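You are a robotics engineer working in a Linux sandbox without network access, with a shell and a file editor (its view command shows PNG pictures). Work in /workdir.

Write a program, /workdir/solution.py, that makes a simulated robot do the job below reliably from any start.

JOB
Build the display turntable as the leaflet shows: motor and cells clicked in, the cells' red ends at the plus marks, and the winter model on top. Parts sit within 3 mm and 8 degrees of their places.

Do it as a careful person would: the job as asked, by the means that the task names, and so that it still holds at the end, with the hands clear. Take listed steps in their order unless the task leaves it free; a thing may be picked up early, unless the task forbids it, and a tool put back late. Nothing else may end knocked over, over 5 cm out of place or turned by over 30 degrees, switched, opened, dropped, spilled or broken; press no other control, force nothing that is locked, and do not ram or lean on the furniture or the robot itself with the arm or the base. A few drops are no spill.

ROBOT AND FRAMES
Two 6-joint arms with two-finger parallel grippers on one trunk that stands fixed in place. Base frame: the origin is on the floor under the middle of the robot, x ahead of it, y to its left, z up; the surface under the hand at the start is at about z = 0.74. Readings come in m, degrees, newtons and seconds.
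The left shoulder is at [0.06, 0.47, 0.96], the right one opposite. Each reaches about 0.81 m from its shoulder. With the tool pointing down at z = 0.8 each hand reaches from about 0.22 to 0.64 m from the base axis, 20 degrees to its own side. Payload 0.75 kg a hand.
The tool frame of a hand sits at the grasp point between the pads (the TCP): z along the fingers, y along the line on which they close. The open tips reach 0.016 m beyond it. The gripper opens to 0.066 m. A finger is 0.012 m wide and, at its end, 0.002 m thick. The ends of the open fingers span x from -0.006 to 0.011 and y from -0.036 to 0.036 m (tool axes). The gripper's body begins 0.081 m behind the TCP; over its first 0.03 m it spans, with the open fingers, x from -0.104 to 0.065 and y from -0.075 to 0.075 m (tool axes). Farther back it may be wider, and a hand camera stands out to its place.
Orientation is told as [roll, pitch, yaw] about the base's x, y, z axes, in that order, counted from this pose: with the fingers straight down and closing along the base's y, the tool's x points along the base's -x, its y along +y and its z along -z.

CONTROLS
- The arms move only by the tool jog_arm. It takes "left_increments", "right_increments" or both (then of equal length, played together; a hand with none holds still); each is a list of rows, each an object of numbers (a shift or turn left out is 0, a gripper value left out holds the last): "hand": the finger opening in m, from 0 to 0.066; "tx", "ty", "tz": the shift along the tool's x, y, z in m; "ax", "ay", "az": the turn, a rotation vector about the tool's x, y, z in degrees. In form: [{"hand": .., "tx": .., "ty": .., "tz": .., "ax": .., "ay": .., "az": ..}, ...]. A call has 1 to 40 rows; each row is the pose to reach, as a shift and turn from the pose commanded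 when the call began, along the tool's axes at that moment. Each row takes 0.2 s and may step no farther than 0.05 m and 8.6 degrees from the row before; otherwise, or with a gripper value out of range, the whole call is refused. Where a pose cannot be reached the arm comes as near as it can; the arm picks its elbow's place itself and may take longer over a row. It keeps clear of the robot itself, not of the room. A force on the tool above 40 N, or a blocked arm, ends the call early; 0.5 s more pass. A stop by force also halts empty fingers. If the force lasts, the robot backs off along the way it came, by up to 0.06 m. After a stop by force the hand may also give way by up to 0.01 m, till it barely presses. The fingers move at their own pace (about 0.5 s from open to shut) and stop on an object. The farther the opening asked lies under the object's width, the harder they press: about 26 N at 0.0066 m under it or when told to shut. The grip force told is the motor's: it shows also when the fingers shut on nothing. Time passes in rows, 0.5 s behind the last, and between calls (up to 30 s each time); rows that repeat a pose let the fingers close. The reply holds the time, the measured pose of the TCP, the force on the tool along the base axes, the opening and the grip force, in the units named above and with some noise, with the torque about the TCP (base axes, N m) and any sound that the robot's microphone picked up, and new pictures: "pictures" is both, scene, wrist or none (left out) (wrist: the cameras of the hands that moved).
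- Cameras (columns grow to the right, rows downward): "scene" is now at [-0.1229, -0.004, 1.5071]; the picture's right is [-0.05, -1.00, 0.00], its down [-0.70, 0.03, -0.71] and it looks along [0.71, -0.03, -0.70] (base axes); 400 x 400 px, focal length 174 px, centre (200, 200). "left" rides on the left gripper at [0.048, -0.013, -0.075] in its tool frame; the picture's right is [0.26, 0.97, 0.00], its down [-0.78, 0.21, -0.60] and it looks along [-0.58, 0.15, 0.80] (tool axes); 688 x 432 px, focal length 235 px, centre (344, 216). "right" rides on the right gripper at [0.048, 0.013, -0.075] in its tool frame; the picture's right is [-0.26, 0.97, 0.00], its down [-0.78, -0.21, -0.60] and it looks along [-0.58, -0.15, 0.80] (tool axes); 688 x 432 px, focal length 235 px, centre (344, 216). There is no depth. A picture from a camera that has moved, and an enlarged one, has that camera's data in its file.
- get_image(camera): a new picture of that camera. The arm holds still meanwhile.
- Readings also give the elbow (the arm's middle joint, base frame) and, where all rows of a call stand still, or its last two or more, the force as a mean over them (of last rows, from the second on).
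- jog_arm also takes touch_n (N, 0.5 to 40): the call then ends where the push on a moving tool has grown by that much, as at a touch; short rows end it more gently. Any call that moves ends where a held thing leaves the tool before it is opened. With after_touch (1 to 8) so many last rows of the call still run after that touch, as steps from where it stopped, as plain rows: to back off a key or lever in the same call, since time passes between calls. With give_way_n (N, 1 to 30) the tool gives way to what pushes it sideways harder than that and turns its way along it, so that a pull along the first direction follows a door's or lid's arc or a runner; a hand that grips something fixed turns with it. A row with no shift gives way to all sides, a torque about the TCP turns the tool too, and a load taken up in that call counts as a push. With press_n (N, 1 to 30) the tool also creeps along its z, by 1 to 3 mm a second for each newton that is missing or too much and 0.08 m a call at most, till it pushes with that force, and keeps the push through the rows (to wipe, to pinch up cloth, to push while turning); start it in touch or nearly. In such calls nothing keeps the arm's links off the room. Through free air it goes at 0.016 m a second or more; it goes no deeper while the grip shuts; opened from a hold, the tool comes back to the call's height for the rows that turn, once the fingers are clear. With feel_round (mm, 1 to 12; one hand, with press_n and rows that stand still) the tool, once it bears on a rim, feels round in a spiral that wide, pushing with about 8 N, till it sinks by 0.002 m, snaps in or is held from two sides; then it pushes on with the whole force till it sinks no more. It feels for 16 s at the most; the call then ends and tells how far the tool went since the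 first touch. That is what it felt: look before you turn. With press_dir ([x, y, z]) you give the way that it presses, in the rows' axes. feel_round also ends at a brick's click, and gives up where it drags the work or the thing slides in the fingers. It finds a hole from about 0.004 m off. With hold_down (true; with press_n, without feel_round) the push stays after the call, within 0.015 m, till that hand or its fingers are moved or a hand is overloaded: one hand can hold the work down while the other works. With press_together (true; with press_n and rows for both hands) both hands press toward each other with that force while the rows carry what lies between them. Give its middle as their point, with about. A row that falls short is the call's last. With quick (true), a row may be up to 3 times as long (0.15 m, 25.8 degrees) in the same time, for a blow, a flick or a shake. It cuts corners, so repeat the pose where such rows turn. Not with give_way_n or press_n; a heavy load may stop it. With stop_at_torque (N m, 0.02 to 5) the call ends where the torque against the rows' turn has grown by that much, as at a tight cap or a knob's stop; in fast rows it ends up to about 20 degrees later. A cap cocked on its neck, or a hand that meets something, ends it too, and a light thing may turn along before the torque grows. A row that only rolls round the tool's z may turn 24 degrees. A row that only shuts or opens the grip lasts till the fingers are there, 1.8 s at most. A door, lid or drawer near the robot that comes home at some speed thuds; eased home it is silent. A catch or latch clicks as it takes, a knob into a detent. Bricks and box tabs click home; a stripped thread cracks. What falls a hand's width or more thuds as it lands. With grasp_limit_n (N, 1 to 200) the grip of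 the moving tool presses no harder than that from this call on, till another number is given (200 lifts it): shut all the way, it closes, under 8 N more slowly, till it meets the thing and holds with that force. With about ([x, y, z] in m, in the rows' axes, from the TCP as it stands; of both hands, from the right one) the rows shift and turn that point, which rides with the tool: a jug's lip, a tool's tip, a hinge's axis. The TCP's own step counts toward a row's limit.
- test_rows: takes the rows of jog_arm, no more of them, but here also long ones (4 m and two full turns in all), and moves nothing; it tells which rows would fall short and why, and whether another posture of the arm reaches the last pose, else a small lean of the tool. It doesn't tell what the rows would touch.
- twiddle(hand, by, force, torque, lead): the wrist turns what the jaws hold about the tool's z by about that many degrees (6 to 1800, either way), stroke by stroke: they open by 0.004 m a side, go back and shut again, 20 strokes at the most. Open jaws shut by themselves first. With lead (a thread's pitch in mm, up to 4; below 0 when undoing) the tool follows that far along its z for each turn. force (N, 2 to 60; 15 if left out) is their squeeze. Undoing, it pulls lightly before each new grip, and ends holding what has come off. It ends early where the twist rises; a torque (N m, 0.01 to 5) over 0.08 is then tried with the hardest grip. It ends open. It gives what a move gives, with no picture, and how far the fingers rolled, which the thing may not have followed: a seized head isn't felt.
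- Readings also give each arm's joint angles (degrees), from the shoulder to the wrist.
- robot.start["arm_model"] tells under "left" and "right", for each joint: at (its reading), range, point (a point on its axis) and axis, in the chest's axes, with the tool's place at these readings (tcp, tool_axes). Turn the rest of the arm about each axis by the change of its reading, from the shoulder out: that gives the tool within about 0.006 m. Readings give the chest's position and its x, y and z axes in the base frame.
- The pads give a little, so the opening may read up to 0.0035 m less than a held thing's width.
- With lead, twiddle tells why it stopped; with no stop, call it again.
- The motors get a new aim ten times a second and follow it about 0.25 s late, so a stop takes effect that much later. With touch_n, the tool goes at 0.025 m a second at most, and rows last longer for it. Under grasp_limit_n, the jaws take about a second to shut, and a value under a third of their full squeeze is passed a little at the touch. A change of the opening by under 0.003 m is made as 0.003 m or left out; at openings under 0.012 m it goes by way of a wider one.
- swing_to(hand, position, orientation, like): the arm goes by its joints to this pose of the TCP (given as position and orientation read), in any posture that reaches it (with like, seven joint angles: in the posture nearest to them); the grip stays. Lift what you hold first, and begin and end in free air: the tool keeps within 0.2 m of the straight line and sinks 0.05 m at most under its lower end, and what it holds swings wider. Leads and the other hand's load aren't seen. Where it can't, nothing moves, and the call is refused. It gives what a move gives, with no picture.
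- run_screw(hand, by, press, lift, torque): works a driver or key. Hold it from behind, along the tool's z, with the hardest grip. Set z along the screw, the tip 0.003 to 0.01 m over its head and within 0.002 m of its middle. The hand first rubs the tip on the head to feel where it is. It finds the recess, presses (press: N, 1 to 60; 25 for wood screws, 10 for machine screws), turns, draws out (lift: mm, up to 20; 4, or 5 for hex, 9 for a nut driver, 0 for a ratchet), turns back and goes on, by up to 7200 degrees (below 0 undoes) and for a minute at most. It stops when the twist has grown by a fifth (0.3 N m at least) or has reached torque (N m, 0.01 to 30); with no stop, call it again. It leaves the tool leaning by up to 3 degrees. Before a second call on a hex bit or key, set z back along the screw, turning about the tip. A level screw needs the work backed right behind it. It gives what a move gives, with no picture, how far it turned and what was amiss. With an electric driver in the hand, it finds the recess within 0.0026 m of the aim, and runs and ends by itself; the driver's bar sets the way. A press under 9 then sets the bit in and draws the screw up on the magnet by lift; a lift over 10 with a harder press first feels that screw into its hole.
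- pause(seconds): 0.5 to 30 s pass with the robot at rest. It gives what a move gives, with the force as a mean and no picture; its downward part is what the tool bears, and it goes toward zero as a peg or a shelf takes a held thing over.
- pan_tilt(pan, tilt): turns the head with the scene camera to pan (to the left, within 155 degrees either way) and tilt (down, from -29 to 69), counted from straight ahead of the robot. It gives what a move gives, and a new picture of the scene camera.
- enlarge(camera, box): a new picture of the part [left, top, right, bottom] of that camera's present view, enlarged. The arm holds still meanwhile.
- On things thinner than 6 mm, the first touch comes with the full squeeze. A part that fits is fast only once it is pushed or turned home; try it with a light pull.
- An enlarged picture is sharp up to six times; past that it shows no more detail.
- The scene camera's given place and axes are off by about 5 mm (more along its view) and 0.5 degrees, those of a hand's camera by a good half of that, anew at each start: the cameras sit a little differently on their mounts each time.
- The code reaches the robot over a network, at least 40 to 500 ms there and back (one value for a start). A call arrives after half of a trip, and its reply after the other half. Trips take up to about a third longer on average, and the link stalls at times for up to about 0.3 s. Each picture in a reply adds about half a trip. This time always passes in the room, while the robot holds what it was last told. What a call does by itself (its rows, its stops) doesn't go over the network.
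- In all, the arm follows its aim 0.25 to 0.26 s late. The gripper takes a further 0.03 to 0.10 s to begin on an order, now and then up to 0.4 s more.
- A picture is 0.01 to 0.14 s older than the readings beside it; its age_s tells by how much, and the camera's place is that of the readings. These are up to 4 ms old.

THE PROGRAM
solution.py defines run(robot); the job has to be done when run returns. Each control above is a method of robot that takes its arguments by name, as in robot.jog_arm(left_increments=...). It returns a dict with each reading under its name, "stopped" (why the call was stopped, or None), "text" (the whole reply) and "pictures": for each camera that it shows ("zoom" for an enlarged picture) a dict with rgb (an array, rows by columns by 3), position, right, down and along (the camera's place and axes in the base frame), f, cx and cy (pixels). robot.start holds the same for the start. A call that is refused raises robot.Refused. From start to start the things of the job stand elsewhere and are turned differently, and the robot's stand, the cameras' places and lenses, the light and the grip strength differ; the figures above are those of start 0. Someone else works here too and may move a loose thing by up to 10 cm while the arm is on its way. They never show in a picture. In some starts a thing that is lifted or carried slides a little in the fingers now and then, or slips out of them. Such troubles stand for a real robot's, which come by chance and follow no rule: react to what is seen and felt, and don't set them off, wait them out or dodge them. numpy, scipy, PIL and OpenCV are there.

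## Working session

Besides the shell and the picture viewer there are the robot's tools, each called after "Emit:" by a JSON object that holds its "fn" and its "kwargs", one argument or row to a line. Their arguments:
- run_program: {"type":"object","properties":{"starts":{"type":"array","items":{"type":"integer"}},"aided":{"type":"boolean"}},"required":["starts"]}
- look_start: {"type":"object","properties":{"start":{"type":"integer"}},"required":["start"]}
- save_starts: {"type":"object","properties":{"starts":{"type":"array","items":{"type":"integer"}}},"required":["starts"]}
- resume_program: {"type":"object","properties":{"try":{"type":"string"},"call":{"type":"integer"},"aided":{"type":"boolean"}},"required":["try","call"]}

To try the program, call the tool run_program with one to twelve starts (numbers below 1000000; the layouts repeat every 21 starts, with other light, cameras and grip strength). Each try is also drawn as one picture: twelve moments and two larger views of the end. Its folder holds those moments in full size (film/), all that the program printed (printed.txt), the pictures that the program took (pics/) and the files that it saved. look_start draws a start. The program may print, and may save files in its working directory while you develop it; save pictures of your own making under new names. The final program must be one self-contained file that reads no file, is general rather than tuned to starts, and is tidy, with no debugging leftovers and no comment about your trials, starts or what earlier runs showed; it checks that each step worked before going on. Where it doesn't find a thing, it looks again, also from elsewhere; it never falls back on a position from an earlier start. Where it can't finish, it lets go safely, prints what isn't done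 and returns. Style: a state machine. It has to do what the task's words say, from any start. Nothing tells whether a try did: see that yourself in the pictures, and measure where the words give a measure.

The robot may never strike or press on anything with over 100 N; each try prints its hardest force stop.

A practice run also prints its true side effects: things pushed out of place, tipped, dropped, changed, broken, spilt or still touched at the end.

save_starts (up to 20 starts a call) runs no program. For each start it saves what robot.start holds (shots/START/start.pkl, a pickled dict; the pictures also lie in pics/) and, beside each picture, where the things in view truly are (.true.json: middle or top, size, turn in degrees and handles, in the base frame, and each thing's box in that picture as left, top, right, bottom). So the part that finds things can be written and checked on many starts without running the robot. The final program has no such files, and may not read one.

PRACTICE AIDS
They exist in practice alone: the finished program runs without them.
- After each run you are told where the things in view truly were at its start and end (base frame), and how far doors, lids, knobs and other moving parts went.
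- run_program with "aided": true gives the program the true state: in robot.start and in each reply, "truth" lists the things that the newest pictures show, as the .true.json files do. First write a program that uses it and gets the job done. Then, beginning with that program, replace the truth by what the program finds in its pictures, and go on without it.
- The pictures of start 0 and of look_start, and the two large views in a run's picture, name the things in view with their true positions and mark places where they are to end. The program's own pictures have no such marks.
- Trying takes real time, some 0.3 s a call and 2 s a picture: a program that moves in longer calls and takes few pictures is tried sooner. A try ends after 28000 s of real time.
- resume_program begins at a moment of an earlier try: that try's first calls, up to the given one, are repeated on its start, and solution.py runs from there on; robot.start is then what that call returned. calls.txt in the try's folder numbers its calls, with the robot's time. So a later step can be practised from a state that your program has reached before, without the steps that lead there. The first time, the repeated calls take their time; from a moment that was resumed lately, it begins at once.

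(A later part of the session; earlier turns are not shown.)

```bash
cd /workdir; cat src/c_vision.py src/c_vision2.py
```

```text
# ---------------------------------------------------------------- pictures

def camera_pose(picture):
    left, _, right = np.linalg.svd(np.array([picture['right'], picture['down'], picture['along']], float).T)
    return frame(picture['position'], left @ right)


def grey_gains(rgb):
    """Channel gains that make the table, which fills most of the picture, neutral."""
    pixels = cv2.blur(rgb, (5, 5))[::4, ::4].reshape(-1, 3) + 1.
    level = pixels.mean(1)
    pixels = pixels[(level > .6 * np.median(level)) & (pixels.max(1) < 250)]
    return 1 / np.median(pixels / pixels.mean(1, keepdims=True), 0)


class View:
    """A colour-balanced picture and the pose of its camera."""

    def __init__(self, picture, pose, gains):
        self.image = picture['rgb'].astype(np.float32) * gains.astype(np.float32)
        self.f, self.centre = picture['f'], np.array([picture['cx'], picture['cy']]) - .5
        self.size = np.array(self.image.shape[1::-1])
        self.pose, self.screens, self.blurs = pose, [], {}

    def blurred(self, sigma):
        sigma = round(max(.7, sigma) * 2) / 2 + .2
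        if sigma not in self.blurs:
            self.blurs[sigma] = cv2.GaussianBlur(self.image, (0, 0), sigma) * max(1, sigma / 1.2)
        return self.blurs[sigma]

    def pixels(self, points):
        """Of points in the camera's axes."""
        return points[..., :2] / np.maximum(points[..., 2:], 1e-3) * self.f + self.centre

    def project(self, points):
        return self.pixels(carry(inverse(self.pose), points))

    def on_level(self, pixel, height):
        ray = self.pose[:3, :3] @ np.r_[(pixel - self.centre) / self.f, 1]
        return self.pose[:3, 3] + ray * (height - self.pose[2, 3]) / ray[2]

    def scale(self, point):
        """Pixels a metre at that point."""
        return self.f / max(carry(inverse(self.pose), point)[2], .02)

    def inside(self, pixels, margin=0):
        return ((pixels > margin) & (pixels < self.size - 1 - margin)).all(-1)

    def around(self, point, radius):
        """The part of the picture near a point."""
        half = radius * self.scale(point)
        low = np.clip(self.project(point) - half, 0, self.size - 9).astype(int)
        high = np.clip(self.project(point) + half, low + 9, self.size).astype(int)
        part = copy.copy(self)
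        part.image, part.centre, part.size, part.blurs = self.image[low[1]:high[1], low[0]:high[0]], self.centre - low, high - low, {}
        return part


def overhead(eye, level, corner, size):
    """An empty view straight down from the eye; on the level a pixel is a millimetre, and the first lies at the corner."""
    picture = dict(rgb=np.zeros(size[::-1] + (3,)), f=(eye[2] - level) / MM,
                   cx=(eye[0] - corner[0]) / MM + .5, cy=(corner[1] - eye[1]) / MM + .5)
    return View(picture, frame(eye, turn(X * np.pi)), np.ones(3))


def sample(image, pixels):
    pixels = pixels.astype(np.float32)
    return cv2.remap(image, pixels[..., 0], pixels[..., 1], cv2.INTER_LINEAR, borderMode=cv2.BORDER_REPLICATE)


class Drawing:
    """What a view should show: for each pixel the inverse depth, the paint and whose surface it is."""

    def __init__(self, view, bodies):
        self.view, size = view, view.size[::-1]
        self.nearness, self.paint, self.owner = np.zeros(size, np.float32), np.zeros(size, np.int8), np.zeros(size, np.int8)
        for shape, pose in view.screens:
            self.draw(shape, pose, 0)
        for shape, pose in bodies:
            self.draw(shape, inverse(view.pose) @ pose, 0)

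    def including(self, shape, pose):
        other = copy.copy(self)
        other.nearness, other.paint, other.owner = self.nearness.copy(), self.paint.copy(), self.owner.copy()
        other.draw(shape, inverse(self.view.pose) @ pose, 1)
        return other

    def draw(self, shape, pose, owner):
        view = self.view
        corners, normals = carry(pose, shape.corners), shape.normals @ pose[:3, :3].T
        offsets = (normals * carry(pose, shape.anchors)).sum(1)
        pixels = np.clip(view.pixels(corners), -2e4, 2e4)
        xs, ys = (((np.arange(n) - c) / view.f).astype(np.float32) for n, c in zip(view.size, view.centre))
        for index in np.flatnonzero(offsets < -1e-5):
            face = shape.faces[index]
            outline, depths = pixels[face], corners[face, 2]
            x0, y0 = np.maximum(outline.min(0), 0).astype(int)
            x1, y1 = np.minimum(outline.max(0) + 2, view.size).astype(int)
            if x1 <= x0 or y1 <= y0 or depths.max() < .004:
                continue
            mask = np.zeros((y1 - y0, x1 - x0), np.uint8)
            cv2.fillPoly(mask, [np.round((outline - (x0, y0)) * 16).astype(np.int32)], 1, shift=4)
            a, b, c = normals[index] / offsets[index]
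            nearness = np.clip(a * xs[x0:x1] + b * ys[y0:y1, None] + c, 1 / depths.max(), 1 / max(depths.min(), .004))
            window = np.s_[y0:y1, x0:x1]
            mask = (mask > 0) & (nearness > self.nearness[window])
            self.nearness[window][mask] = nearness[mask]
            self.paint[window][mask], self.owner[window][mask] = shape.paints[index], owner


def heights(bodies, level, corner, size):
    """The top of the bodies over the level, on the grid of an overhead view; also that view."""
    view = overhead(np.r_[corner + np.array(size) * (MM / 2, -MM / 2), level + 200], level, corner, size)
    return np.maximum(200 - 1 / np.maximum(Drawing(view, bodies).nearness, 1 / 200), 0), view


def contrast_table():
    """For each pair of paints: the colour direction of the step between them, and whether its sign is known."""
    level = COLOURS.mean(1)
    hue = COLOURS - level[:, None]
    step, vivid = hue[None] - hue[:, None], norm(hue) > 25
    coloured = (vivid[None] | vivid[:, None]) & (norm(step) > 20)
    ratio = np.log((level[None] + 1) / (level[:, None] + 1))
    ratio[PAINT['steel']] *= .6
    ratio[:, PAINT['steel']] *= .6
    shaded = ~coloured & (np.abs(ratio) > .6)
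    tinted = ~coloured & ~shaded & (norm(step) > 10)
    direction = np.ones(step.shape) / 3 ** .5
    direction[shaded] *= np.sign(ratio[shaded])[:, None]
    direction[coloured], direction[tinted] = unit(step[coloured]), 3 * unit(step[tinted])
    return direction, coloured | shaded | tinted


STEP_COLOUR, STEP_SIGNED = contrast_table()


class Outline:
    """Points on the visible edges of a shape, with the way across each edge and its expected colour step."""

    def __init__(self, backdrop, shape, pose, creases=False, spacing=3.):
        view, drawing = backdrop.view, backdrop.including(shape, pose)
        pose = inverse(view.pose) @ pose
        corners = carry(pose, shape.corners)
        facing = ((shape.normals @ pose[:3, :3].T) * carry(pose, shape.anchors)).sum(1) < 0
        start, end, one, two = shape.edges.T
        border = (facing[one] != facing[two]) | facing[one] & (shape.paints[one] != shape.paints[two])
        if creases:
            border |= facing[one] & ((shape.normals[one] * shape.normals[two]).sum(1) < .8)
        start, end, one, two = shape.edges[border & (corners[start, 2] > .01) & (corners[end, 2] > .01)].T
        runs = view.pixels(corners[end]) - view.pixels(corners[start])
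        totals = np.r_[0, np.cumsum(np.minimum(norm(runs), 2000))]
        marks = np.arange(spacing / 2, totals[-1], spacing)
        edge = np.searchsorted(totals, marks) - 1
        share = ((marks - totals[edge]) / np.diff(totals)[edge])[:, None]
        points = shape.corners[start[edge]] * (1 - share) + shape.corners[end[edge]] * share
        pixels, depth = view.pixels(carry(pose, points)), carry(pose, points)[:, 2]
        across = unit(runs[edge]) @ [[0, 1], [-1, 0]]

        def beside(layer, distance):
            where = np.clip(np.round(pixels + distance * across).astype(int), 0, view.size - 1)
            return layer[where[:, 1], where[:, 0]]

        own = shape.paints[np.where(facing[one], one, two)[edge]]
        before, after = beside(drawing.paint, -1.6), beside(drawing.paint, 1.6)
        nearness = np.array([beside(drawing.nearness, -1.6), beside(drawing.nearness, 1.6)])
        slack = .5 * MM + 2.5 * depth / view.f
        keep = view.inside(pixels, 4) & (nearness.min(0) * (depth - slack) < 1) & (nearness.max(0) * (depth - 3 * slack) < 1)
        keep &= (before == own) & (beside(drawing.owner, -1.6) > 0) | (after == own) & (beside(drawing.owner, 1.6) > 0)
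        keep &= (before == beside(drawing.paint, -2.8)) & (after == beside(drawing.paint, 2.8))
        for distance in (-5, -1.6, 1.6, 5):
            keep &= beside(drawing.paint, distance) != PAINT['hidden']
        if not creases:
            keep &= STEP_SIGNED[before, after]
        self.view, self.points, self.pixels, self.across = view, points[keep], pixels[keep], across[keep]
        self.colour, self.signed = STEP_COLOUR[before, after][keep], STEP_SIGNED[before, after][keep]

    def measure(self, image, reach):
        """Finds each edge in the picture within reach pixels; sets self.found and self.weight."""
        steps = np.arange(-reach - 1.5, reach + 1.51, .5)
        line = self.pixels[:, None] + steps[:, None] * self.across[:, None]
        along = (self.across @ [[0, 1], [-1, 0]])[:, None]
        profile = (sum(sample(image, line + k * along) for k in (-1, 0, 1)) / 3 * self.colour[:, None]).sum(2)
        slope = profile[:, 2:] - profile[:, :-2]
        slope = np.where(self.signed[:, None], slope, np.abs(slope))
        left, middle, right, steps = slope[:, :-2], slope[:, 1:-1], slope[:, 2:], steps[2:-2]
        peaks = np.where((middle >= left) & (middle >= right), middle, 0)
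        best = np.arange(len(peaks)), np.argmax(peaks * np.exp(-.5 * (steps / reach) ** 2), 1)
        bend = np.minimum(left[best] - 2 * middle[best] + right[best], -1e-6)
        offset = steps[best[1]] + np.clip(.25 * (left[best] - right[best]) / bend, -.3, .3)
        self.found = self.pixels + offset[:, None] * self.across
        self.weight = np.clip((peaks[best] - 2) / 8, 0, 1) * np.where(self.signed, 1, .4)

    def misfit(self, pose):
        """The distances to the found edges in pixels, and their derivatives by a nudge of the pose."""
        view, world = self.view, carry(pose, self.points)
        seen = carry(inverse(view.pose), world)
        slope = np.c_[self.across, -(self.across * seen[:, :2]).sum(1) / seen[:, 2]] * view.f / seen[:, 2:]
        slope = slope @ view.pose[:3, :3].T
        return ((view.pixels(seen) - self.found) * self.across).sum(1), np.c_[np.cross(world - pose[:3, 3], slope), slope]


@dataclass
class Sighting:
    pose: np.ndarray
    score: float
    count: int = 0
    covariance: np.ndarray = None


def fit(backdrop, shape, pose, prior, deviation, blur=0., reaches=(8, 5, 3, 2.5), creases=False):
    """Moves the pose till the shape's edges lie on the picture's; the score is the share that then do."""
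    view = backdrop.view
    sigma = blur * view.scale(pose[:3, 3])
    stiffness = np.diag(1 / deviation ** 2)
    for reach in reaches:
        outline = Outline(backdrop, shape, pose, creases and reach < 6)
        if len(outline.points) < 12:
            return Sighting(pose, 0.)
        reach += sigma
        outline.measure(view.blurred(sigma), reach)
        for _ in range(4):
            miss, slope = outline.misfit(pose)
            weight = outline.weight / (1 + (4 * miss / reach) ** 2) / max(1., sigma)
            covariance = np.linalg.inv(slope.T @ (slope * weight[:, None]) + stiffness)
            pose = nudged(pose, -covariance @ (slope.T @ (weight * miss) + stiffness @ difference(pose, prior)))
    good = (np.abs(outline.misfit(pose)[0]) < 1.2 + .5 * sigma) & (outline.weight > .15)
    worth = np.where(outline.signed, 1, .3)
    return Sighting(pose, good @ worth / worth.sum(), len(good), covariance)


def search(backdrop, shape, poses, radius, blur=0., level=True):
    """Slides the shape's outline over the picture for each pose; gives the best place, moved on its level."""
    view = backdrop.view
    scale = view.scale(poses[0][:3, 3])
    stride = max(1, round(radius * scale / 16))
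    image = view.blurred(max(blur * scale, stride, 1))
    slopes = np.concatenate([cv2.Sobel(image, cv2.CV_32F, *order) / 8 for order in ((1, 0), (0, 1))], 2)
    steps = np.arange(-round(radius * scale / stride), round(radius * scale / stride) + 1) * stride
    best = Sighting(poses[0], 0.)
    for pose in poses:
        outline = Outline(backdrop, shape, pose)
        if len(outline.points) < 10:
            continue
        some = np.s_[::len(outline.points) // 250 + 1]
        pixels, across, colour = np.round(outline.pixels[some]).astype(int), outline.across[some], outline.colour[some]
        columns = np.clip(pixels[:, 0, None, None] + steps, 0, view.size[0] - 1)
        rows = np.clip(pixels[:, 1, None, None] + steps[:, None], 0, view.size[1] - 1)
        local = slopes[rows, columns]
        dx, dy = (np.einsum('nijc,nc->nij', part, colour) for part in (local[..., :3], local[..., 3:]))
        cosine = (dx * across[:, 0, None, None] + dy * across[:, 1, None, None]) / (np.hypot(dx, dy) + 3)
        scores = (cosine * np.abs(cosine)).mean(0)
        row, column = np.unravel_index(scores.argmax(), scores.shape)
        if scores[row, column] > best.score:
            shift = np.array([steps[column], steps[row]])
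            place = view.on_level(view.project(pose[:3, 3]) + shift, pose[2, 3]) if level else \
                pose[:3, 3] + view.pose[:3, :2] @ shift / scale
            best = Sighting(frame(place, pose[:3, :3]), scores[row, column])
    return best




# The winter model seen from above, dark (0) to light (9), in 2 mm squares; the gun points to the left.
MODEL_LOOK = """
....620112567643546554323444334566666545566655544
.546641133467752445555322344444677778758788868877
.655454333346651124233210111332455677758678869999
.665555455554210010000000000000111333446545656777
5666777776763100112333444445443222234457744556665
6654556776641111125778877788877543333456743445566
4445556776512320157778777778878877545788854434666
2356667776423212576677788878888888656778864434666
4566666665431125777777788878888888655678854445666
4566554454320167887778788888888888644457853456667
4555432343211278888888877788888888644457854456678
5555333343245578888888888888888888543357833456678
6777777777667678888888888888888888643258843456666
6665653565455578888888888888888888654578853445566
5677742255233378888788777788888888656688854444567
5777763235322368886678788878888888646778854455677
5677774346323346887878788888888888645789954555567
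5577777776212544787888889888888888657889855545567
5555688887522554578888888889988888667899955555677
5666788888645766567888988899998877778899844544556
5546787888755546656677777778887767788999622443345
.434664466533321332222333222334455566654222333445
.634666556666654554343442432345788889635454459999
.665643346787666677773344877776889999549865469999
....656667777667789886566898887898998459998779999
"""


class Camouflage:
    """Finds the winter model, whose outline hardly shows against the table, by its markings."""

    def __init__(self, shape):
        digits = np.array([list(row) for row in MODEL_LOOK.split()])
        grey = np.where(digits == '.', '5', digits).astype(np.float32)
        x, y = np.meshgrid(np.arange(-24, 25, 2) * MM, np.arange(-48, 49, 2) * MM, indexing='ij')
        tops, above = heights([(shape, np.eye(4))], 0., np.array([-.03, .06]), (60, 120))
        z = sample(tops, above.project(np.dstack([x, y, 0 * x])))
        self.shape, known = shape, (digits != '.') & (z > .02)
        self.points = np.dstack([x, y, z])[known]
        self.patterns = {band: self.band(grey, band, 1 / (2 * MM))[known] for band in ((2.5, 12), (1, 5))}

    @staticmethod
    def band(grey, band, scale):
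        fine, coarse = (cv2.GaussianBlur(grey, (0, 0), size * MM * scale) for size in band)
        return fine - coarse

    def matcher(self, backdrop, pose, band):
        """A function that tells for poses near this one, each shifted in many ways, how well the markings agree."""
        view = backdrop.view
        image = self.band(np.log(view.image.mean(2) + 20), band, view.scale(pose[:3, 3] + Z * .04))
        hidden = (backdrop.paint == PAINT['hidden']).astype(np.float32)
        seen = carry(inverse(view.pose) @ pose, self.points)
        nearness = sample(backdrop.including(self.shape, pose).nearness, view.pixels(seen)[None])[0]
        some = nearness * (seen[:, 2] - 4 * MM) < 1 if band[0] < 2 else np.s_[::3]
        points, pattern = self.points[some], self.patterns[band][some]

        def agreement(pose, shifts=np.zeros((1, 3))):
            pixels = view.project(carry(pose, points) + shifts[:, None])
            values = sample(image, pixels) * view.inside(pixels) * (1 - sample(hidden, pixels))
            used = (values != 0).mean(1)
            return values @ pattern / np.sqrt(((values ** 2).sum(1) + 1e-2) * (pattern @ pattern) * np.maximum(used, .8))
        return agreement if len(points) > 100 else lambda pose, shifts=[0]: np.zeros(len(shifts))

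    def search(self, backdrop, poses, radius):
        steps = np.arange(-radius, radius + MM, 3 * MM)
        shifts = np.array([(x, y, 0) for x in steps for y in steps])
        agreement = self.matcher(backdrop, poses[0], (2.5, 12))
        scores = np.array([agreement(pose, shifts) for pose in poses])
        return [shifted(poses[index], shifts[scores[index].argmax()]) for index in np.argsort(-scores.max(1))[:4]]

    def fit(self, backdrop, pose, prior, deviation):
        agreement, step = self.matcher(backdrop, pose, (1, 5)), np.minimum(deviation, spread(2, 1.5))

        def cost(change):
            moved = nudged(pose, change * step)
            return .004 * ((difference(moved, prior) / deviation) ** 2).sum() - agreement(moved)[0]
        best = optimize.minimize(cost, np.zeros(6), method='Nelder-Mead',
                                 options=dict(initial_simplex=np.r_[np.zeros((1, 6)), np.eye(6)], xatol=.05, fatol=1e-3))
        pose = nudged(pose, best.x * step)
        return Sighting(pose, 1.3 * agreement(pose)[0], len(self.points))
```

```bash
cd /workdir; cat src/d_arm.py
```

```text
# ---------------------------------------------------------------- arms

JOINTS = [0, 1, 3, 4, 5, 6]
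TIPS = frame((3.8 * MM, 0, 14.9 * MM))
OPEN = .066
SLACK = np.radians([[-.17, -1.9, -.7, -.12, -.25, -.15], [.15, -.3, .1, .12, .15, .15]])
SLACK_RANGE = np.radians([.3, 1, .6, .4, .5, .4])
STIFFNESS = np.array([43, 265, 227, 10, 37, 10])


def read_pose(reply, side):
    roll, pitch, yaw = np.radians(reply[side + '_orientation'])
    return frame(reply[side + '_position'], turn(Z * yaw) @ turn(Y * pitch) @ turn(X * roll) @ TOOL_DOWN)


class Arm:
    """One arm, steered by its joints.  Its poses are those of the grip frame, corrected by the calibration."""

    def __init__(self, robot, side):
        self.robot, self.side, self.sign = robot, side, 1 if side == 'left' else -1
        start, model = robot.start, robot.start['arm_model'][side]
        chest = frame(start['chest position'], np.array(start['chest axes'], float).T)
        self.zero = np.radians(model['at'])[JOINTS]
        self.points = carry(chest, np.array(model['point'])[JOINTS])
        self.axes = unit(np.array(model['axis'])[JOINTS] @ chest[:3, :3].T)
        self.tool = chest @ frame(model['tcp'], turn(turn_vector(np.array(model['tool_axes'], float).T)))
        self.limits = np.clip(np.radians(model['range'])[JOINTS] + [3 * DEG, -3 * DEG],
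                              np.radians([[-170], [-45], [20], [-100], [18], [-170]]),
                              np.radians([[170], [66], [155], [100], [115], [170]]))
        self.shoulder = self.points[1]
        self.nominal_mount = inverse(read_pose(start, side)) @ camera_pose(start['pictures'][side])
        self.mount, self.offsets = self.nominal_mount, np.zeros(6)
        self.grip_in_camera = inverse(self.mount) @ TIPS
        self.gains = grey_gains(start['pictures'][side]['rgb'])
        self.slack, self.held, self.load = SLACK.copy(), np.eye(4), 0.
        self.aim, self.clicked = None, False
        self.take(start)

    def chain(self, joints):
        """The tool's pose as the motors tell it, and how it changes with each joint."""
        rotation, shift, axes, points = np.eye(3), np.zeros(3), np.empty((6, 3)), np.empty((6, 3))
        for i in range(6):
            axes[i], points[i] = rotation @ self.axes[i], rotation @ self.points[i] + shift
            rotation = rotation @ turn(self.axes[i] * (joints[i] - self.zero[i]))
            shift = points[i] - rotation @ self.points[i]
        pose = frame(shift, rotation) @ self.tool
        return pose, np.c_[axes, np.cross(axes, pose[:3, 3] - points)].T

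    def unchain(self, pose, joints):
        for _ in range(25):
            now, slopes = self.chain(joints)
            miss = difference(pose, now)
            if np.abs(miss).max() < 2e-5:
                return joints
            step = np.linalg.solve(slopes.T @ slopes + 1e-6 * np.eye(6), slopes.T @ miss)
            joints = joints + step / max(1, np.abs(step).max() / .5)
        return None

    def camera(self, joints):
        return self.chain(joints + self.offsets)[0] @ self.mount

    @property
    def pose(self):
        return self.camera(self.joints) @ self.grip_in_camera

    def stretch(self, pose):
        """The distance from the shoulder to the wrist at this pose."""
        return norm(pose[:3, 3] - .215 * pose[:3, 2] - self.shoulder)

    def solve(self, pose, near=None):
        """The joint readings that give this pose, or None where it is out of easy reach."""
        tool = pose @ inverse(self.mount @ self.grip_in_camera)
        if near is None:
            wrist = tool[:3, 3] - .2 * tool[:3, 2] - self.shoulder
            if norm(wrist) > .62:
                return None
            near = np.radians([0, 30, 80, 0, 70, 0])
            for joint in (0, 5):
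                now, slopes = self.chain(near)
                angle = heading(wrist) - heading(now[:3, 3] - self.shoulder) if joint == 0 else \
                    heading(tool[:3, 1]) - heading(now[:3, 1])
                near[joint] += wrapped(angle) * np.sign(slopes[2, joint])
        joints = self.unchain(tool, near + self.offsets)
        if joints is None:
            return None
        joints = wrapped(joints - self.offsets)
        return joints if ((joints > self.limits[:, 0]) & (joints < self.limits[:, 1])).all() else None

    def take(self, reply):
        rough = np.radians(reply[self.side + '_joint angles'])[JOINTS]
        fine = self.unchain(read_pose(reply, self.side), rough)
        self.joints = rough if fine is None or np.abs(fine - rough).max() > DEG else fine
        self.gap, self.force = reply[self.side + '_finger_gap'], np.array(reply[self.side + '_contact_force'])
        self.reply, self.clicked = reply, self.clicked or any(word in str(reply.get('heard')) for word in ('snap', 'click'))

    def wait(self, seconds=.5):
        self.take(self.robot.pause(seconds=seconds))

    def swing(self, joints):
        """An absolute move, after which the commanded pose is known."""
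        tool = self.chain(joints)[0]
        r = tool[:3, :3] @ TOOL_DOWN.T
        angles = np.degrees([np.arctan2(r[2, 1], r[2, 2]), -np.arcsin(r[2, 0]), np.arctan2(r[1, 0], r[0, 0])])
        self.take(self.robot.swing_to(hand=self.side, position=tool[:3, 3].tolist(), orientation=angles.tolist(),
                                      like=np.insert(np.degrees(joints), 2, 0).tolist()))
        self.aim = None if self.reply['stopped'] else joints

    def command(self, aims, gap=None, **options):
        """Plays joint aims as rows."""
        if self.aim is None:
            self.swing(self.joints + self.slack.mean(0))
        dense, last = [], self.aim
        for aim in aims:
            speeds = np.array([self.chain(joints)[1] @ (aim - last) for joints in np.linspace(last, aim, 3)])
            count = int(max(norm(speeds[:, :3]).max() / (7.5 * DEG), norm(speeds[:, 3:]).max() / .044)) + 1
            dense += list(np.linspace(last, aim, count + 1)[1:])
            last = aim
        for first in range(0, len(dense), 40):
            origin, rows = inverse(self.chain(self.aim)[0]), []
            for aim in dense[first:first + 40]:
                step = origin @ self.chain(aim)[0]
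                values = np.r_[step[:3, 3], np.degrees(turn_vector(step[:3, :3]))].tolist()
                rows.append(dict(zip(('tx', 'ty', 'tz', 'ax', 'ay', 'az'), values), **({} if gap is None else {'hand': gap})))
            self.take(self.robot.jog_arm(**{self.side + '_increments': rows}, **options))
            self.aim = aim
            if self.reply['stopped']:
                self.aim = self.joints
                raise Trouble(f"the {self.side} arm was stopped: {self.reply['stopped']}")
            if 'out of reach' in self.reply['text']:
                self.aim = None
                raise Trouble(f'the {self.side} arm fell short')

    def lead(self, joints, force):
        """How far the soft joints' aims must lie ahead for the hand to bear this weight."""
        return self.chain(joints)[1][5] * force / STIFFNESS

    def follow(self, path, gap=None, learn=False, extra=0.):
        """Moves through joint readings, each joint led by the lag that its friction needs that way."""
        if self.aim is None:
            self.swing(self.joints + self.slack.mean(0))
        lag, last, aims = np.clip(self.aim - self.joints - self.lead(self.joints, self.load), *self.slack), self.joints, []
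        for joints in path:
            way = np.where(np.abs(joints - last) > .03 * DEG, np.sign(joints - last), 0)
            lag = np.where(way > 0, self.slack[1], np.where(way < 0, self.slack[0], lag))
            aims.append(joints + lag + extra + self.lead(joints, self.load))
            last = joints
        self.command(aims, gap)
        if learn:
            for row, sign in enumerate((-1, 1)):
                self.slack[row] += np.where(way == sign, .4 * np.clip(last - self.joints, -.5 * DEG, .5 * DEG), 0)
            self.slack = np.clip(self.slack, SLACK - SLACK_RANGE, SLACK + SLACK_RANGE)
            self.slack[0] = self.slack.min(0)

    def line(self, pose, stride=.03, near=False):
        """Joint readings along the straight way to a pose."""
        goal = self.solve(pose, self.joints if near else None)
        if goal is None:
            raise Trouble(f'a place is out of the {self.side} arm\'s reach')
        start = self.pose[:3, 3]
        count = int(max(norm(pose[:3, 3] - start) / stride, np.abs(goal - self.joints).max() / (6.5 * DEG))) + 1
        path = []
        for share in np.arange(1, count) / count:
            joints = self.joints + share * (goal - self.joints)
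            facing = (self.camera(joints) @ self.grip_in_camera)[:3, :3]
            straight = self.solve(frame(start + share * (pose[:3, 3] - start), facing), joints)
            path.append(joints if straight is None else straight)
        return path + [goal]

    def move(self, pose, gap=None, stride=.03):
        self.follow(self.line(pose, stride), gap)

    def miss(self, goal, joints=None):
        """How far what is held (or the fingers' end) stands from the goal."""
        return difference(self.camera(self.joints if joints is None else joints) @ self.grip_in_camera @ self.held, goal)

    def slopes(self):
        return np.array([self.miss(self.pose @ self.held, self.joints + step) / 1e-3 for step in np.eye(6) * 1e-3]).T

    def nudge(self, goal, leeway, gap=None, learn=True, extra=0.):
        """A small move that spares the sticky shoulder and elbow as far as the leeway in height allows."""
        slopes = self.slopes()
        for free in ([0, 3, 4, 5], [0, 1, 3, 4, 5], [0, 1, 2, 3, 4, 5]):
            joints, weights = self.joints.copy(), np.array([.02, .02, .02, 1, 1, 1 in free])
            for _ in range(3):
                joints[free] -= np.linalg.lstsq(slopes[:, free] * weights[:, None], self.miss(goal, joints) * weights)[0]
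            left = self.miss(goal, joints)
            if norm(left[:3]) < 1.2 * DEG and abs(left[5]) < leeway:
                break
        rows = 2 + int(norm(self.miss(goal)[3:]) / .005)
        self.follow(np.linspace(self.joints, joints, rows + 1)[1:], gap, learn, extra)

    def settle(self, goal, within=.7 * MM, leeway=2.5 * MM, gap=None):
        """Corrects in free air till the goal is met."""
        for _ in range(10):
            miss = self.miss(goal)
            if norm(miss[3:5]) < within and abs(miss[5]) < leeway and norm(miss[:3]) < 1.6 * DEG:
                return True
            self.nudge(goal, leeway, gap)
        return False

    def rise(self, height):
        """Goes straight up to this height of the fingers' end, or as far as the arm reaches; learns what it carries."""
        for _ in range(4):
            pose = self.pose
            steps = np.arange(height - pose[2, 3], 4 * MM, -5 * MM)
            goal = next((shifted(pose, Z * step) for step in steps if self.solve(shifted(pose, Z * step), self.joints) is not None), None)
            if goal is None:
                return
            self.follow(self.line(goal, .008, near=True))
            if self.load and goal[2, 3] - self.pose[2, 3] > 5 * MM:
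                self.load = min(self.load + 2, 10)

    def sink(self, goal, depth=0., firmness=3, step=3 * MM, free=np.inf):
        """Goes down over the goal in small steps, to that depth or till it bears; gives the height left.

        Above the height that is free, it gets back in line before each step."""
        stalls, patience = 0, 12
        for _ in range(60):
            miss = self.miss(goal)
            height = miss[5]
            if height < 1 * MM - depth or stalls > firmness:
                break
            if height > free and patience and norm(miss[3:5]) > .8 * MM:
                self.nudge(shifted(goal, Z * height), 2 * MM)
                patience -= 1
                continue
            self.nudge(shifted(goal, Z * max(height - step, -depth)), .5 * MM, learn=False, extra=np.eye(6)[1] * stalls * .3 * DEG)
            stalls = stalls + 1 if height - self.miss(goal)[5] < .6 * MM else max(stalls - 1, 0)
        return self.miss(goal)[5]

    def press(self, force):
        """Pushes straight down from where it stands, by leading each joint as far as its share of the push bends it."""
        self.command(np.linspace(self.aim, self.joints + self.slack.mean(0) + self.lead(self.joints, -force), 5)[1:])

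    def relax(self):
        self.follow([self.joints])

    def grip(self, gap, **options):
        self.command([self.aim], gap, **options)

    def look(self, at=None, zoom=1.):
        """A new picture of the hand's camera, enlarged round a point."""
        if at is None:
            picture = self.robot.get_image(camera=self.side)['pictures'][self.side]
        else:
            whole = View(self.robot.start['pictures'][self.side], self.camera(self.joints), self.gains)
            half = whole.size / zoom / 2
            middle = np.clip(whole.project(at), half, whole.size - half)
            picture = self.robot.enlarge(camera=self.side, box=np.r_[middle - half, middle + half].tolist())['pictures']['zoom']
        joints = self.unchain(camera_pose(picture) @ inverse(self.nominal_mount), self.joints)
        self.joints = self.joints if joints is None else joints
        view = View(picture, self.camera(self.joints), self.gains)
        view.screens = [(hand_shape(self.gap), self.grip_in_camera)]
        return view


class Calibration:
    """A Kalman filter over both arms' joint offsets and camera mounts, the base's place and the table's height."""

    def __init__(self, arms, table):
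        self.arms, self.mounts = arms, [arm.mount for arm in arms]
        self.state = np.r_[np.zeros(27), table]
        arm = np.r_[np.array([1.5, .6, .6, 2.5, 2.5, 2.5]) * DEG, spread(.3, 1.2)]
        self.covariance = np.diag(np.r_[arm, arm, 0, 0, 0, 2 * MM] ** 2)
        self.drift = np.diag(np.r_[np.tile(np.r_[np.full(6, .02 * DEG), spread(.01, .03)], 2), np.zeros(4)] ** 2)

    @property
    def table(self):
        return self.state[27]

    @staticmethod
    def base_in(state):
        return flat(state[24], state[25], state[27] + FLOOR, state[26])

    @property
    def base(self):
        return self.base_in(self.state)

    def base_moved(self, pose):
        self.state[24:27] = pose[0, 3], pose[1, 3], heading(pose[:3, 0])
        self.covariance[24:27], self.covariance[:, 24:27] = 0, 0
        self.covariance[24:27, 24:27] = np.diag([.05, .05, .3]) ** 2

    def update(self, arm, view, sighting):
        """Takes in one sight of the base, unless it is too surprising; tells whether it did."""
        index, base_in_camera = self.arms.index(arm), inverse(view.pose) @ sighting.pose
        axes = np.kron(np.eye(2), view.pose[:3, :3])
        noise = np.diag(spread(.12, .3) ** 2) + 2 * axes.T @ sighting.covariance @ axes

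        def miss(state):
            own = state[12 * index:12 * index + 12]
            camera = arm.chain(arm.joints + own[:6])[0] @ nudged(self.mounts[index], own[6:])
            return difference(inverse(camera) @ self.base_in(state), base_in_camera)

        covariance, state = self.covariance + self.drift, self.state
        for _ in range(3):
            slopes = np.array([(miss(state + step) - miss(state - step)) / 2e-3 for step in np.eye(28) * 1e-3]).T
            innovation = slopes @ (state - self.state) - miss(state)
            doubt = np.linalg.inv(slopes @ covariance @ slopes.T + noise)
            gain = covariance @ slopes.T @ doubt
            state = self.state + gain @ innovation
        self.surprise = np.sqrt(innovation @ doubt @ innovation)
        if self.surprise < 8:
            self.state, self.covariance = state, covariance - gain @ slopes @ covariance
            for each, mount, own in zip(self.arms, self.mounts, state[:24].reshape(2, 12)):
                each.offsets, each.mount = own[:6], nudged(mount, own[6:])
        return self.surprise < 8
```

```bash
cd /workdir; cat src/e_parts.py src/f_survey.py
```

```text
# ---------------------------------------------------------------- parts

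def turns(axis, degrees):
    return [frame(rotation=turn(axis * angle * DEG)) for angle in degrees]


def stance(height, tipped=0.):
    return frame(Z * height * MM, turn(Y * tipped * DEG))


@dataclass
class Hold:
    """Where the fingers take a part, in its own frame and in millimetres."""
    width: float
    height: float
    lowest: float
    spins: tuple = (0,)
    cost: float = 0.
    fits_seat: bool = True

    @property
    def opening(self):
        return min(OPEN, (self.width + 12) * MM)

    def poses(self, pitch, roll=0.):
        """The grip frames, as deep as the lowest corner of the open fingers allows."""
        corner = 5 * abs(np.sin(pitch)) + self.opening / MM / 2 * abs(np.sin(roll))
        depth = min((self.height - self.lowest - corner) / np.cos(pitch) / np.cos(roll), 12)
        lean = frame(Z * self.height * MM, turn(Y * pitch) @ TOOL_DOWN) @ frame(Z * depth * MM)
        return [spin @ lean for spin in turns(Z, self.spins)] if depth > 1.8 else []


@dataclass
class Grip:
    """A hold with the hand leaning in one way, and the turns of the part that it serves for."""
    hold: Hold
    pose: np.ndarray
    twins: list
    pitch: float
    cost: float


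@dataclass(eq=False)
class Kind:
    """A sort of part.  Its axis is the one that it is round about; its first stance is the one it is taken in."""
    name: str
    shape: Shape
    cue: str
    count: int
    axis: np.ndarray
    stances: list
    holds: list
    entry: float = 0.
    weight: float = 0.
    blur: float = 0.
    creases: bool = False
    plain: float = .8

    def __post_init__(self):
        self.radius = norm(self.shape.corners[:, :2]).max()
        self.middle = (self.shape.corners.max(0) + self.shape.corners.min(0)) / 2

    @property
    def twins(self):
        """Turns that leave the part as it is, as far as they matter to the hand."""
        if self.axis is X:
            return turns(X, (0, -8, 8, -16, 16))
        return turns(Z, range(0, 360, 15) if self.axis is Z else (0,))

    @property
    def grips(self):
        grips = []
        for hold, pitch, roll in itertools.product(self.holds, range(-40, 41, 8), (0, 8, 16) if self.axis is X else (0,)):
            twins = turns(X, {roll, -roll}) if self.axis is X else self.twins
            cost = hold.cost + (abs(pitch) + 1.5 * roll) / 10 + (pitch / 25) ** 2
            grips += [Grip(hold, pose, twins, pitch, cost) for pose in hold.poses(pitch * DEG, roll * DEG)]
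        return sorted(grips, key=lambda grip: grip.cost)

    def tidied(self, pose):
        """The same pose with the part's z as near to upright as a turn about its axis gets it."""
        return pose @ frame(rotation=turn(X * np.arctan2(-pose[2, 1], pose[2, 2]))) if self.axis is X else pose

    def lying(self, place, stances):
        """The poses that it may have at this place on the table."""
        return [flat(*place, yaw * DEG) @ each for each in stances
                for yaw in ((0,) if self.axis is not None and abs(each[2, :3] @ self.axis) > .99 else range(0, 360, 12))]

    def search(self, backdrop, poses, radius):
        return [search(backdrop, self.shape, poses, radius, self.blur).pose]

    def fit(self, backdrop, pose, deviation, prior=None):
        return fit(backdrop, self.shape, pose, pose if prior is None else prior, deviation, self.blur, creases=self.creases)

    def locate(self, backdrop, poses, radius, height=1.):
        """The best sighting near the poses: as they lie, or raised and tilted if that is clearly better."""
        deviation = spread([.1, .1, .1 if len(poses) == 1 and self.axis is Z else 10], [10, 10, height / 20])
        level = max((self.fit(backdrop, pose, deviation) for pose in self.search(backdrop, poses, radius)), key=lambda s: s.score)
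        free = self.fit(backdrop, level.pose, np.maximum(deviation, spread(8, 5 * height)))
        best = free if free.score > level.score + .12 else level
        return Sighting(self.tidied(best.pose), best.score)

    def recognise(self, backdrop, place, radius):
        """The best sighting near a place on the ground, in whatever stance."""
        proper = self.locate(backdrop, self.lying(place, self.stances[:1]), radius)
        if proper.score > .85 or len(self.stances) == 1:
            return proper
        tumbled = self.locate(backdrop, self.lying(place, self.stances[1:]), radius)
        return tumbled if tumbled.score > proper.score + .1 else proper


class Model(Kind):
    def __post_init__(self):
        super().__post_init__()
        self.markings = Camouflage(self.shape)

    def search(self, backdrop, poses, radius):
        return self.markings.search(backdrop, poses, radius)

    def fit(self, backdrop, pose, deviation, prior=None):
        return self.markings.fit(backdrop, pose, pose if prior is None else prior, deviation)


ACROSS, LENGTHWISE = (0, 180), (90, 270)


def askew(spins, degrees):
    return [spin + side * degrees for spin in spins for side in (1, -1)]


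BASE = Kind('base', base_shape(), 'dark', 1, None, [stance(FLOOR / MM)], [Hold(8, 42, 33, range(0, 360, 20))], weight=4)
PLATTER = Kind('platter', platter_shape(), 'felt', 1, Z, [stance(0)], [Hold(36, 31, 24.5)], 24 * MM, 1.5)
MODEL = Model('model', model_shape(), 'winter', 1, None, [stance(0)],
              [Hold(50, 33, 24, LENGTHWISE), Hold(54, 33, 24, askew(LENGTHWISE, 20), 6, False)], 18 * MM, .5)
LARGE_GEAR = Kind('large gear', gear_shape(28.85, 9, 4.3, 'white'), 'white', 1, Z, [stance(0), stance(13, 180)],
                  [Hold(18, 11.5, 6.8)], 33 * MM, blur=MM)
SMALL_GEAR = Kind('small gear', gear_shape(17.45, 7, 3.2, 'yellow'), 'yellow', 1, Z, [stance(0), stance(13, 180)],
                  [Hold(14, 11.5, 6.8)], 16 * MM, blur=MM)
CELL = Kind('cell', cell_shape(), 'green', 2, X, [stance(7)],
            [Hold(14, 0, -5.2, ACROSS), Hold(50, 0, -5.5, LENGTHWISE, 2, False),
             Hold(15, 0, -5.5, askew(ACROSS, 22), 5, False)], 13 * MM)
ROLLER = Kind('roller', roller_shape(), 'orange', 3, X, [stance(9), stance(9.3, 55)],
              [Hold(18, 0, -5.2, ACROSS), Hold(19, 0, -7, LENGTHWISE + ACROSS, 2, False),
               Hold(19, 0, -7, askew(ACROSS, 30) + askew(ACROSS, 60), 5, False)], 7 * MM, creases=True)
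MOTOR = Kind('motor', motor_shape(), 'brass', 1, Z, [stance(0), stance(12, 90)], [Hold(24, 15, 10.5)],
             8 * MM, blur=.8 * MM, creases=True, plain=.65)


@dataclass(eq=False)
class Step:
    """One part's place in the base's frame; a click is pressed home with the forces in turn."""
    kind: Kind
    seat: np.ndarray
    forces: tuple = ()

    @property
    def seats(self):
        flips = turns(Z, ACROSS if self.kind is ROLLER else (0,))
        return [self.seat @ flip @ twin for flip in flips for twin in self.kind.twins]


CLICK = (8, 14, 22, 32, 45)
STEPS = [Step(CELL, spot(0, y, 8.6), CLICK) for y in BAYS] + [Step(MOTOR, spot(*RING, .5), CLICK)] + \
        [Step(LARGE_GEAR, spot(0, 0, 18)), Step(SMALL_GEAR, spot(*POST, 18))] + \
        [Step(ROLLER, spot(0, 0, 0, degrees) @ spot(72, 0, 27)) for degrees in FORKS] + \
        [Step(PLATTER, spot(0, 0, 27)), Step(MODEL, spot(0, 0, 48))]


@dataclass(eq=False)
class Thing:
    kind: Kind
    pose: np.ndarray
    score: float = 1.

    @property
    def body(self):
        return self.kind.shape, self.pose

    @property
    def middle(self):
        return carry(self.pose, self.kind.middle)


# ---------------------------------------------------------------- the table

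CORNER, EXTENT = np.array([.17, .60]), (690, 1240)


def disc(radius):
    return cv2.getStructuringElement(cv2.MORPH_ELLIPSE, (2 * int(radius) + 1,) * 2)


def mosaic(robot, table, correction):
    """The table as the scene camera sees it, put together from enlargements and redrawn as from straight above."""
    picture = robot.pan_tilt(pan=0, tilt=48)['pictures']['scene']
    gains = grey_gains(picture['rgb'])
    whole = View(picture, shifted(camera_pose(picture), correction), gains)
    view = overhead(whole.pose[:3, 3], table, CORNER, EXTENT)
    columns, rows = np.meshgrid(*map(np.arange, EXTENT))
    points = np.dstack([CORNER[0] + columns * MM, CORNER[1] - rows * MM, np.full(rows.shape, table)])
    pixels = whole.project(points)
    coarse = sample(whole.image, pixels)
    total, weights = coarse * 1e-3, np.full(rows.shape, 1e-3)
    size, wanted = whole.size[0] * max(whole.f / 900, 1 / 6), pixels[::10, ::10].reshape(-1, 2)
    wanted = wanted[whole.inside(wanted, 1)]
    bands = int(np.ptp(wanted[:, 1]) / (size - 2)) + 1
    borders = np.linspace(wanted[:, 1].min(), wanted[:, 1].max(), bands + 1)
    for top, first, last in zip(np.linspace(borders[0], borders[-1] - size, bands), borders, borders[1:]):
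        across = wanted[(wanted[:, 1] >= first) & (wanted[:, 1] <= last), 0]
        for left in np.linspace(across.min(), across.max() - size, int(np.ptp(across) / (size - 2)) + 1):
            corner = np.clip([left, top], 0, whole.size - size)
            picture = robot.enlarge(camera='scene', box=np.r_[corner, corner + size].tolist())['pictures']['zoom']
            tile = View(picture, shifted(camera_pose(picture), correction), gains)
            pixels = tile.project(points)
            weight, fine = np.clip(np.minimum(pixels, tile.size - 1 - pixels).min(2), 0, 15), sample(tile.image, pixels)
            total += fine * (weight[..., None] * np.median((coarse[weight > 0] + 1) / (fine[weight > 0] + 1), 0))
            weights += weight
    view.image = evened(total / weights[..., None])
    return view


def evened(image):
    """The picture with the table's own slow shading and tint taken out."""
    u, v = np.meshgrid(*(np.linspace(-1, 1, n) for n in image.shape[1::-1]))
    terms = np.dstack([u ** i * v ** j for i in range(3) for j in range(4)])
    some, logs = terms[::8, ::8], np.log(cv2.blur(image, (5, 5))[::8, ::8] + 1)
    ground = np.median(logs, (0, 1))
    for tolerance in (.4, .25, .15, .12):
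        miss = logs - ground
        plain = (np.abs(miss.mean(2)) < tolerance) & (np.ptp(miss, axis=2) < tolerance / 4)
        factors = np.linalg.solve(some[plain].T @ some[plain] + np.eye(12), some[plain].T @ (logs[plain] - 5))
        ground = 5 + some @ factors
    return (image * PAINTS['table'] / np.exp(5 + terms @ factors)).astype(np.float32)


class Survey:
    """Finds the things on the table, and the clutter between them, in a mosaic."""

    def __init__(self, view, table, done, doubted):
        self.view, self.table, self.doubted = view, table, doubted
        self.things, self.seated, self.base = [], [], None
        smooth = cv2.GaussianBlur(view.image, (0, 0), 1) + 4
        self.level = smooth.mean(2) / PAINTS['table'][0]
        self.tint = smooth / smooth.mean(2, keepdims=True) - 1
        self.grain = np.abs(cv2.GaussianBlur(np.log(self.level), (0, 0), 3) - np.log(self.level))
        self.open = np.ones(self.level.shape, bool)
        self.find(PLATTER, 1)
        covered = any(step.kind is PLATTER for step in done)
        self.base = None if covered else next(iter(self.find(BASE, 1)), None)
        self.leaflet = self.find_leaflet()
        self.open &= self.leaflet == 0
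        if self.base:
            self.things.remove(self.base)
            self.open |= self.silhouette(self.base)
            self.seated = [Thing(step.kind, self.base.pose @ step.seat) for step in done]
            for thing in self.seated:
                self.open &= ~self.silhouette(thing, 3)
        for kind in (MODEL, LARGE_GEAR, CELL, ROLLER, SMALL_GEAR, MOTOR):
            self.find(kind, kind.count - sum(step.kind is kind for step in done))
        if self.base:
            self.open &= ~self.silhouette(self.base)

    def silhouette(self, thing, margin=1):
        return cv2.dilate((Drawing(self.view, [thing.body]).nearness > 0).astype(np.uint8), disc(margin)) > 0

    def ground(self, place):
        """The height of what a thing at this place lies on."""
        in_base = self.base and norm(place[:2] - self.base.pose[:2, 3]) < BASE.radius - .008
        return self.table + FLOOR * bool(in_base)

    def cue(self, kind):
        """How much the surroundings of each pixel look like this kind; also the height at which they do."""
        if kind is BASE:
            ring = np.pad(disc(80), 18) < disc(98)
            return cv2.filter2D((self.open & (self.level < .45)) * 1., -1, ring / ring.sum()), .012
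        if kind is MODEL:
            alike, radius, height = np.clip(self.grain / .06, 0, 1) * (norm(self.tint) < .15) * (self.level > .4), 35, .03
        else:
            tint = COLOURS[PAINT[kind.cue]] / COLOURS[PAINT[kind.cue]].mean() - 1
            along = self.tint @ tint / (tint @ tint)
            aside = norm(self.tint - along[..., None] * tint) / norm(tint)
            alike = np.clip(3 * along - 1.2, 0, 1) * np.clip(2 - 4 * aside / np.maximum(along, .1), 0, 1) * (along < 2.5)
            radius, height = {PLATTER: (80, .021), MOTOR: (5, .021), CELL: (9, .009)}.get(kind, (.8 * kind.radius / MM, .009))
        return cv2.filter2D(alike * self.open, -1, disc(radius) / disc(radius).sum()), height

    def find(self, kind, count):
        """Tries the likeliest spots for so many things of a kind, and keeps those whose shape fits best."""
        if not count:
            return []
        strength, height = self.cue(kind)
        radius = {MODEL: .048, BASE: .025, PLATTER: .025, CELL: .022}.get(kind, .014)
        known = [thing.body for thing in self.things + self.seated + [self.base] if thing]
        found, kept = [], []
        for _ in range(count + 5):
            _, best, _, pixel = cv2.minMaxLoc(strength)
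            if best < .12 or sum(thing.score > .8 for thing in kept) >= count:
                break
            cv2.circle(strength, pixel, int(min(kind.radius / MM + 5, 22 + .6 * kind.radius / MM)), 0, -1)
            ground = self.ground(self.view.on_level(np.array(pixel), self.table + FLOOR + height))
            place = self.view.on_level(np.array(pixel), ground + height) - Z * height
            backdrop = Drawing(self.view.around(place + Z * height, kind.radius + radius + .035), known)
            sighting = kind.recognise(backdrop, place, radius)
            doubts = sum(other is kind and norm(where[:2] - sighting.pose[:2, 3]) < .015 for other, where in self.doubted)
            found.append(Thing(kind, sighting.pose, sighting.score - .1 * doubts))
            kept = []
            for thing in sorted(found, key=lambda thing: -thing.score):
                if thing.score > .5 and len(kept) < count and all(norm(thing.middle - other.middle) > .012 for other in kept):
                    kept.append(thing)
        for thing in kept:
            self.things.append(thing)
            self.open &= ~self.silhouette(thing)
        return kept

    def foreground(self):
        """What is neither table nor one of the things."""
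        odd = (norm(self.tint) > .045) | (self.grain > .07) | (self.level < .4)
        unexplained = cv2.erode(self.open.astype(np.uint8), disc(4))
        odd = cv2.morphologyEx(odd.astype(np.uint8) & unexplained, cv2.MORPH_CLOSE, disc(2))
        return cv2.morphologyEx(ndimage.binary_fill_holes(odd).astype(np.uint8), cv2.MORPH_OPEN, disc(4))

    def find_leaflet(self):
        """Heights of what stands at the far side, taken as a card that leans back from its foot."""
        _, labels, stats, _ = cv2.connectedComponentsWithStats(self.foreground())
        wide = [label for label in np.unique(labels[:, -20:]) if label and
                stats[label, cv2.CC_STAT_AREA] > 5000 and stats[label, cv2.CC_STAT_LEFT] > EXTENT[0] / 2]
        behind = np.maximum.accumulate(cv2.dilate(np.isin(labels, wide).astype(np.uint8), disc(4)), axis=1)
        return np.minimum(np.cumsum(behind, axis=1) * 2 * MM, .3)

    def clutter(self):
        """Heights of everything but the things: the wooden rests are low, anything else may not be."""
        wooden = cv2.blur((self.tint[..., 0] - self.tint[..., 2] > .25) * 1., (25, 25)) > .2
        return np.maximum(self.leaflet, self.foreground() * np.where(wooden, .011, .03)).astype(np.float32)
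```

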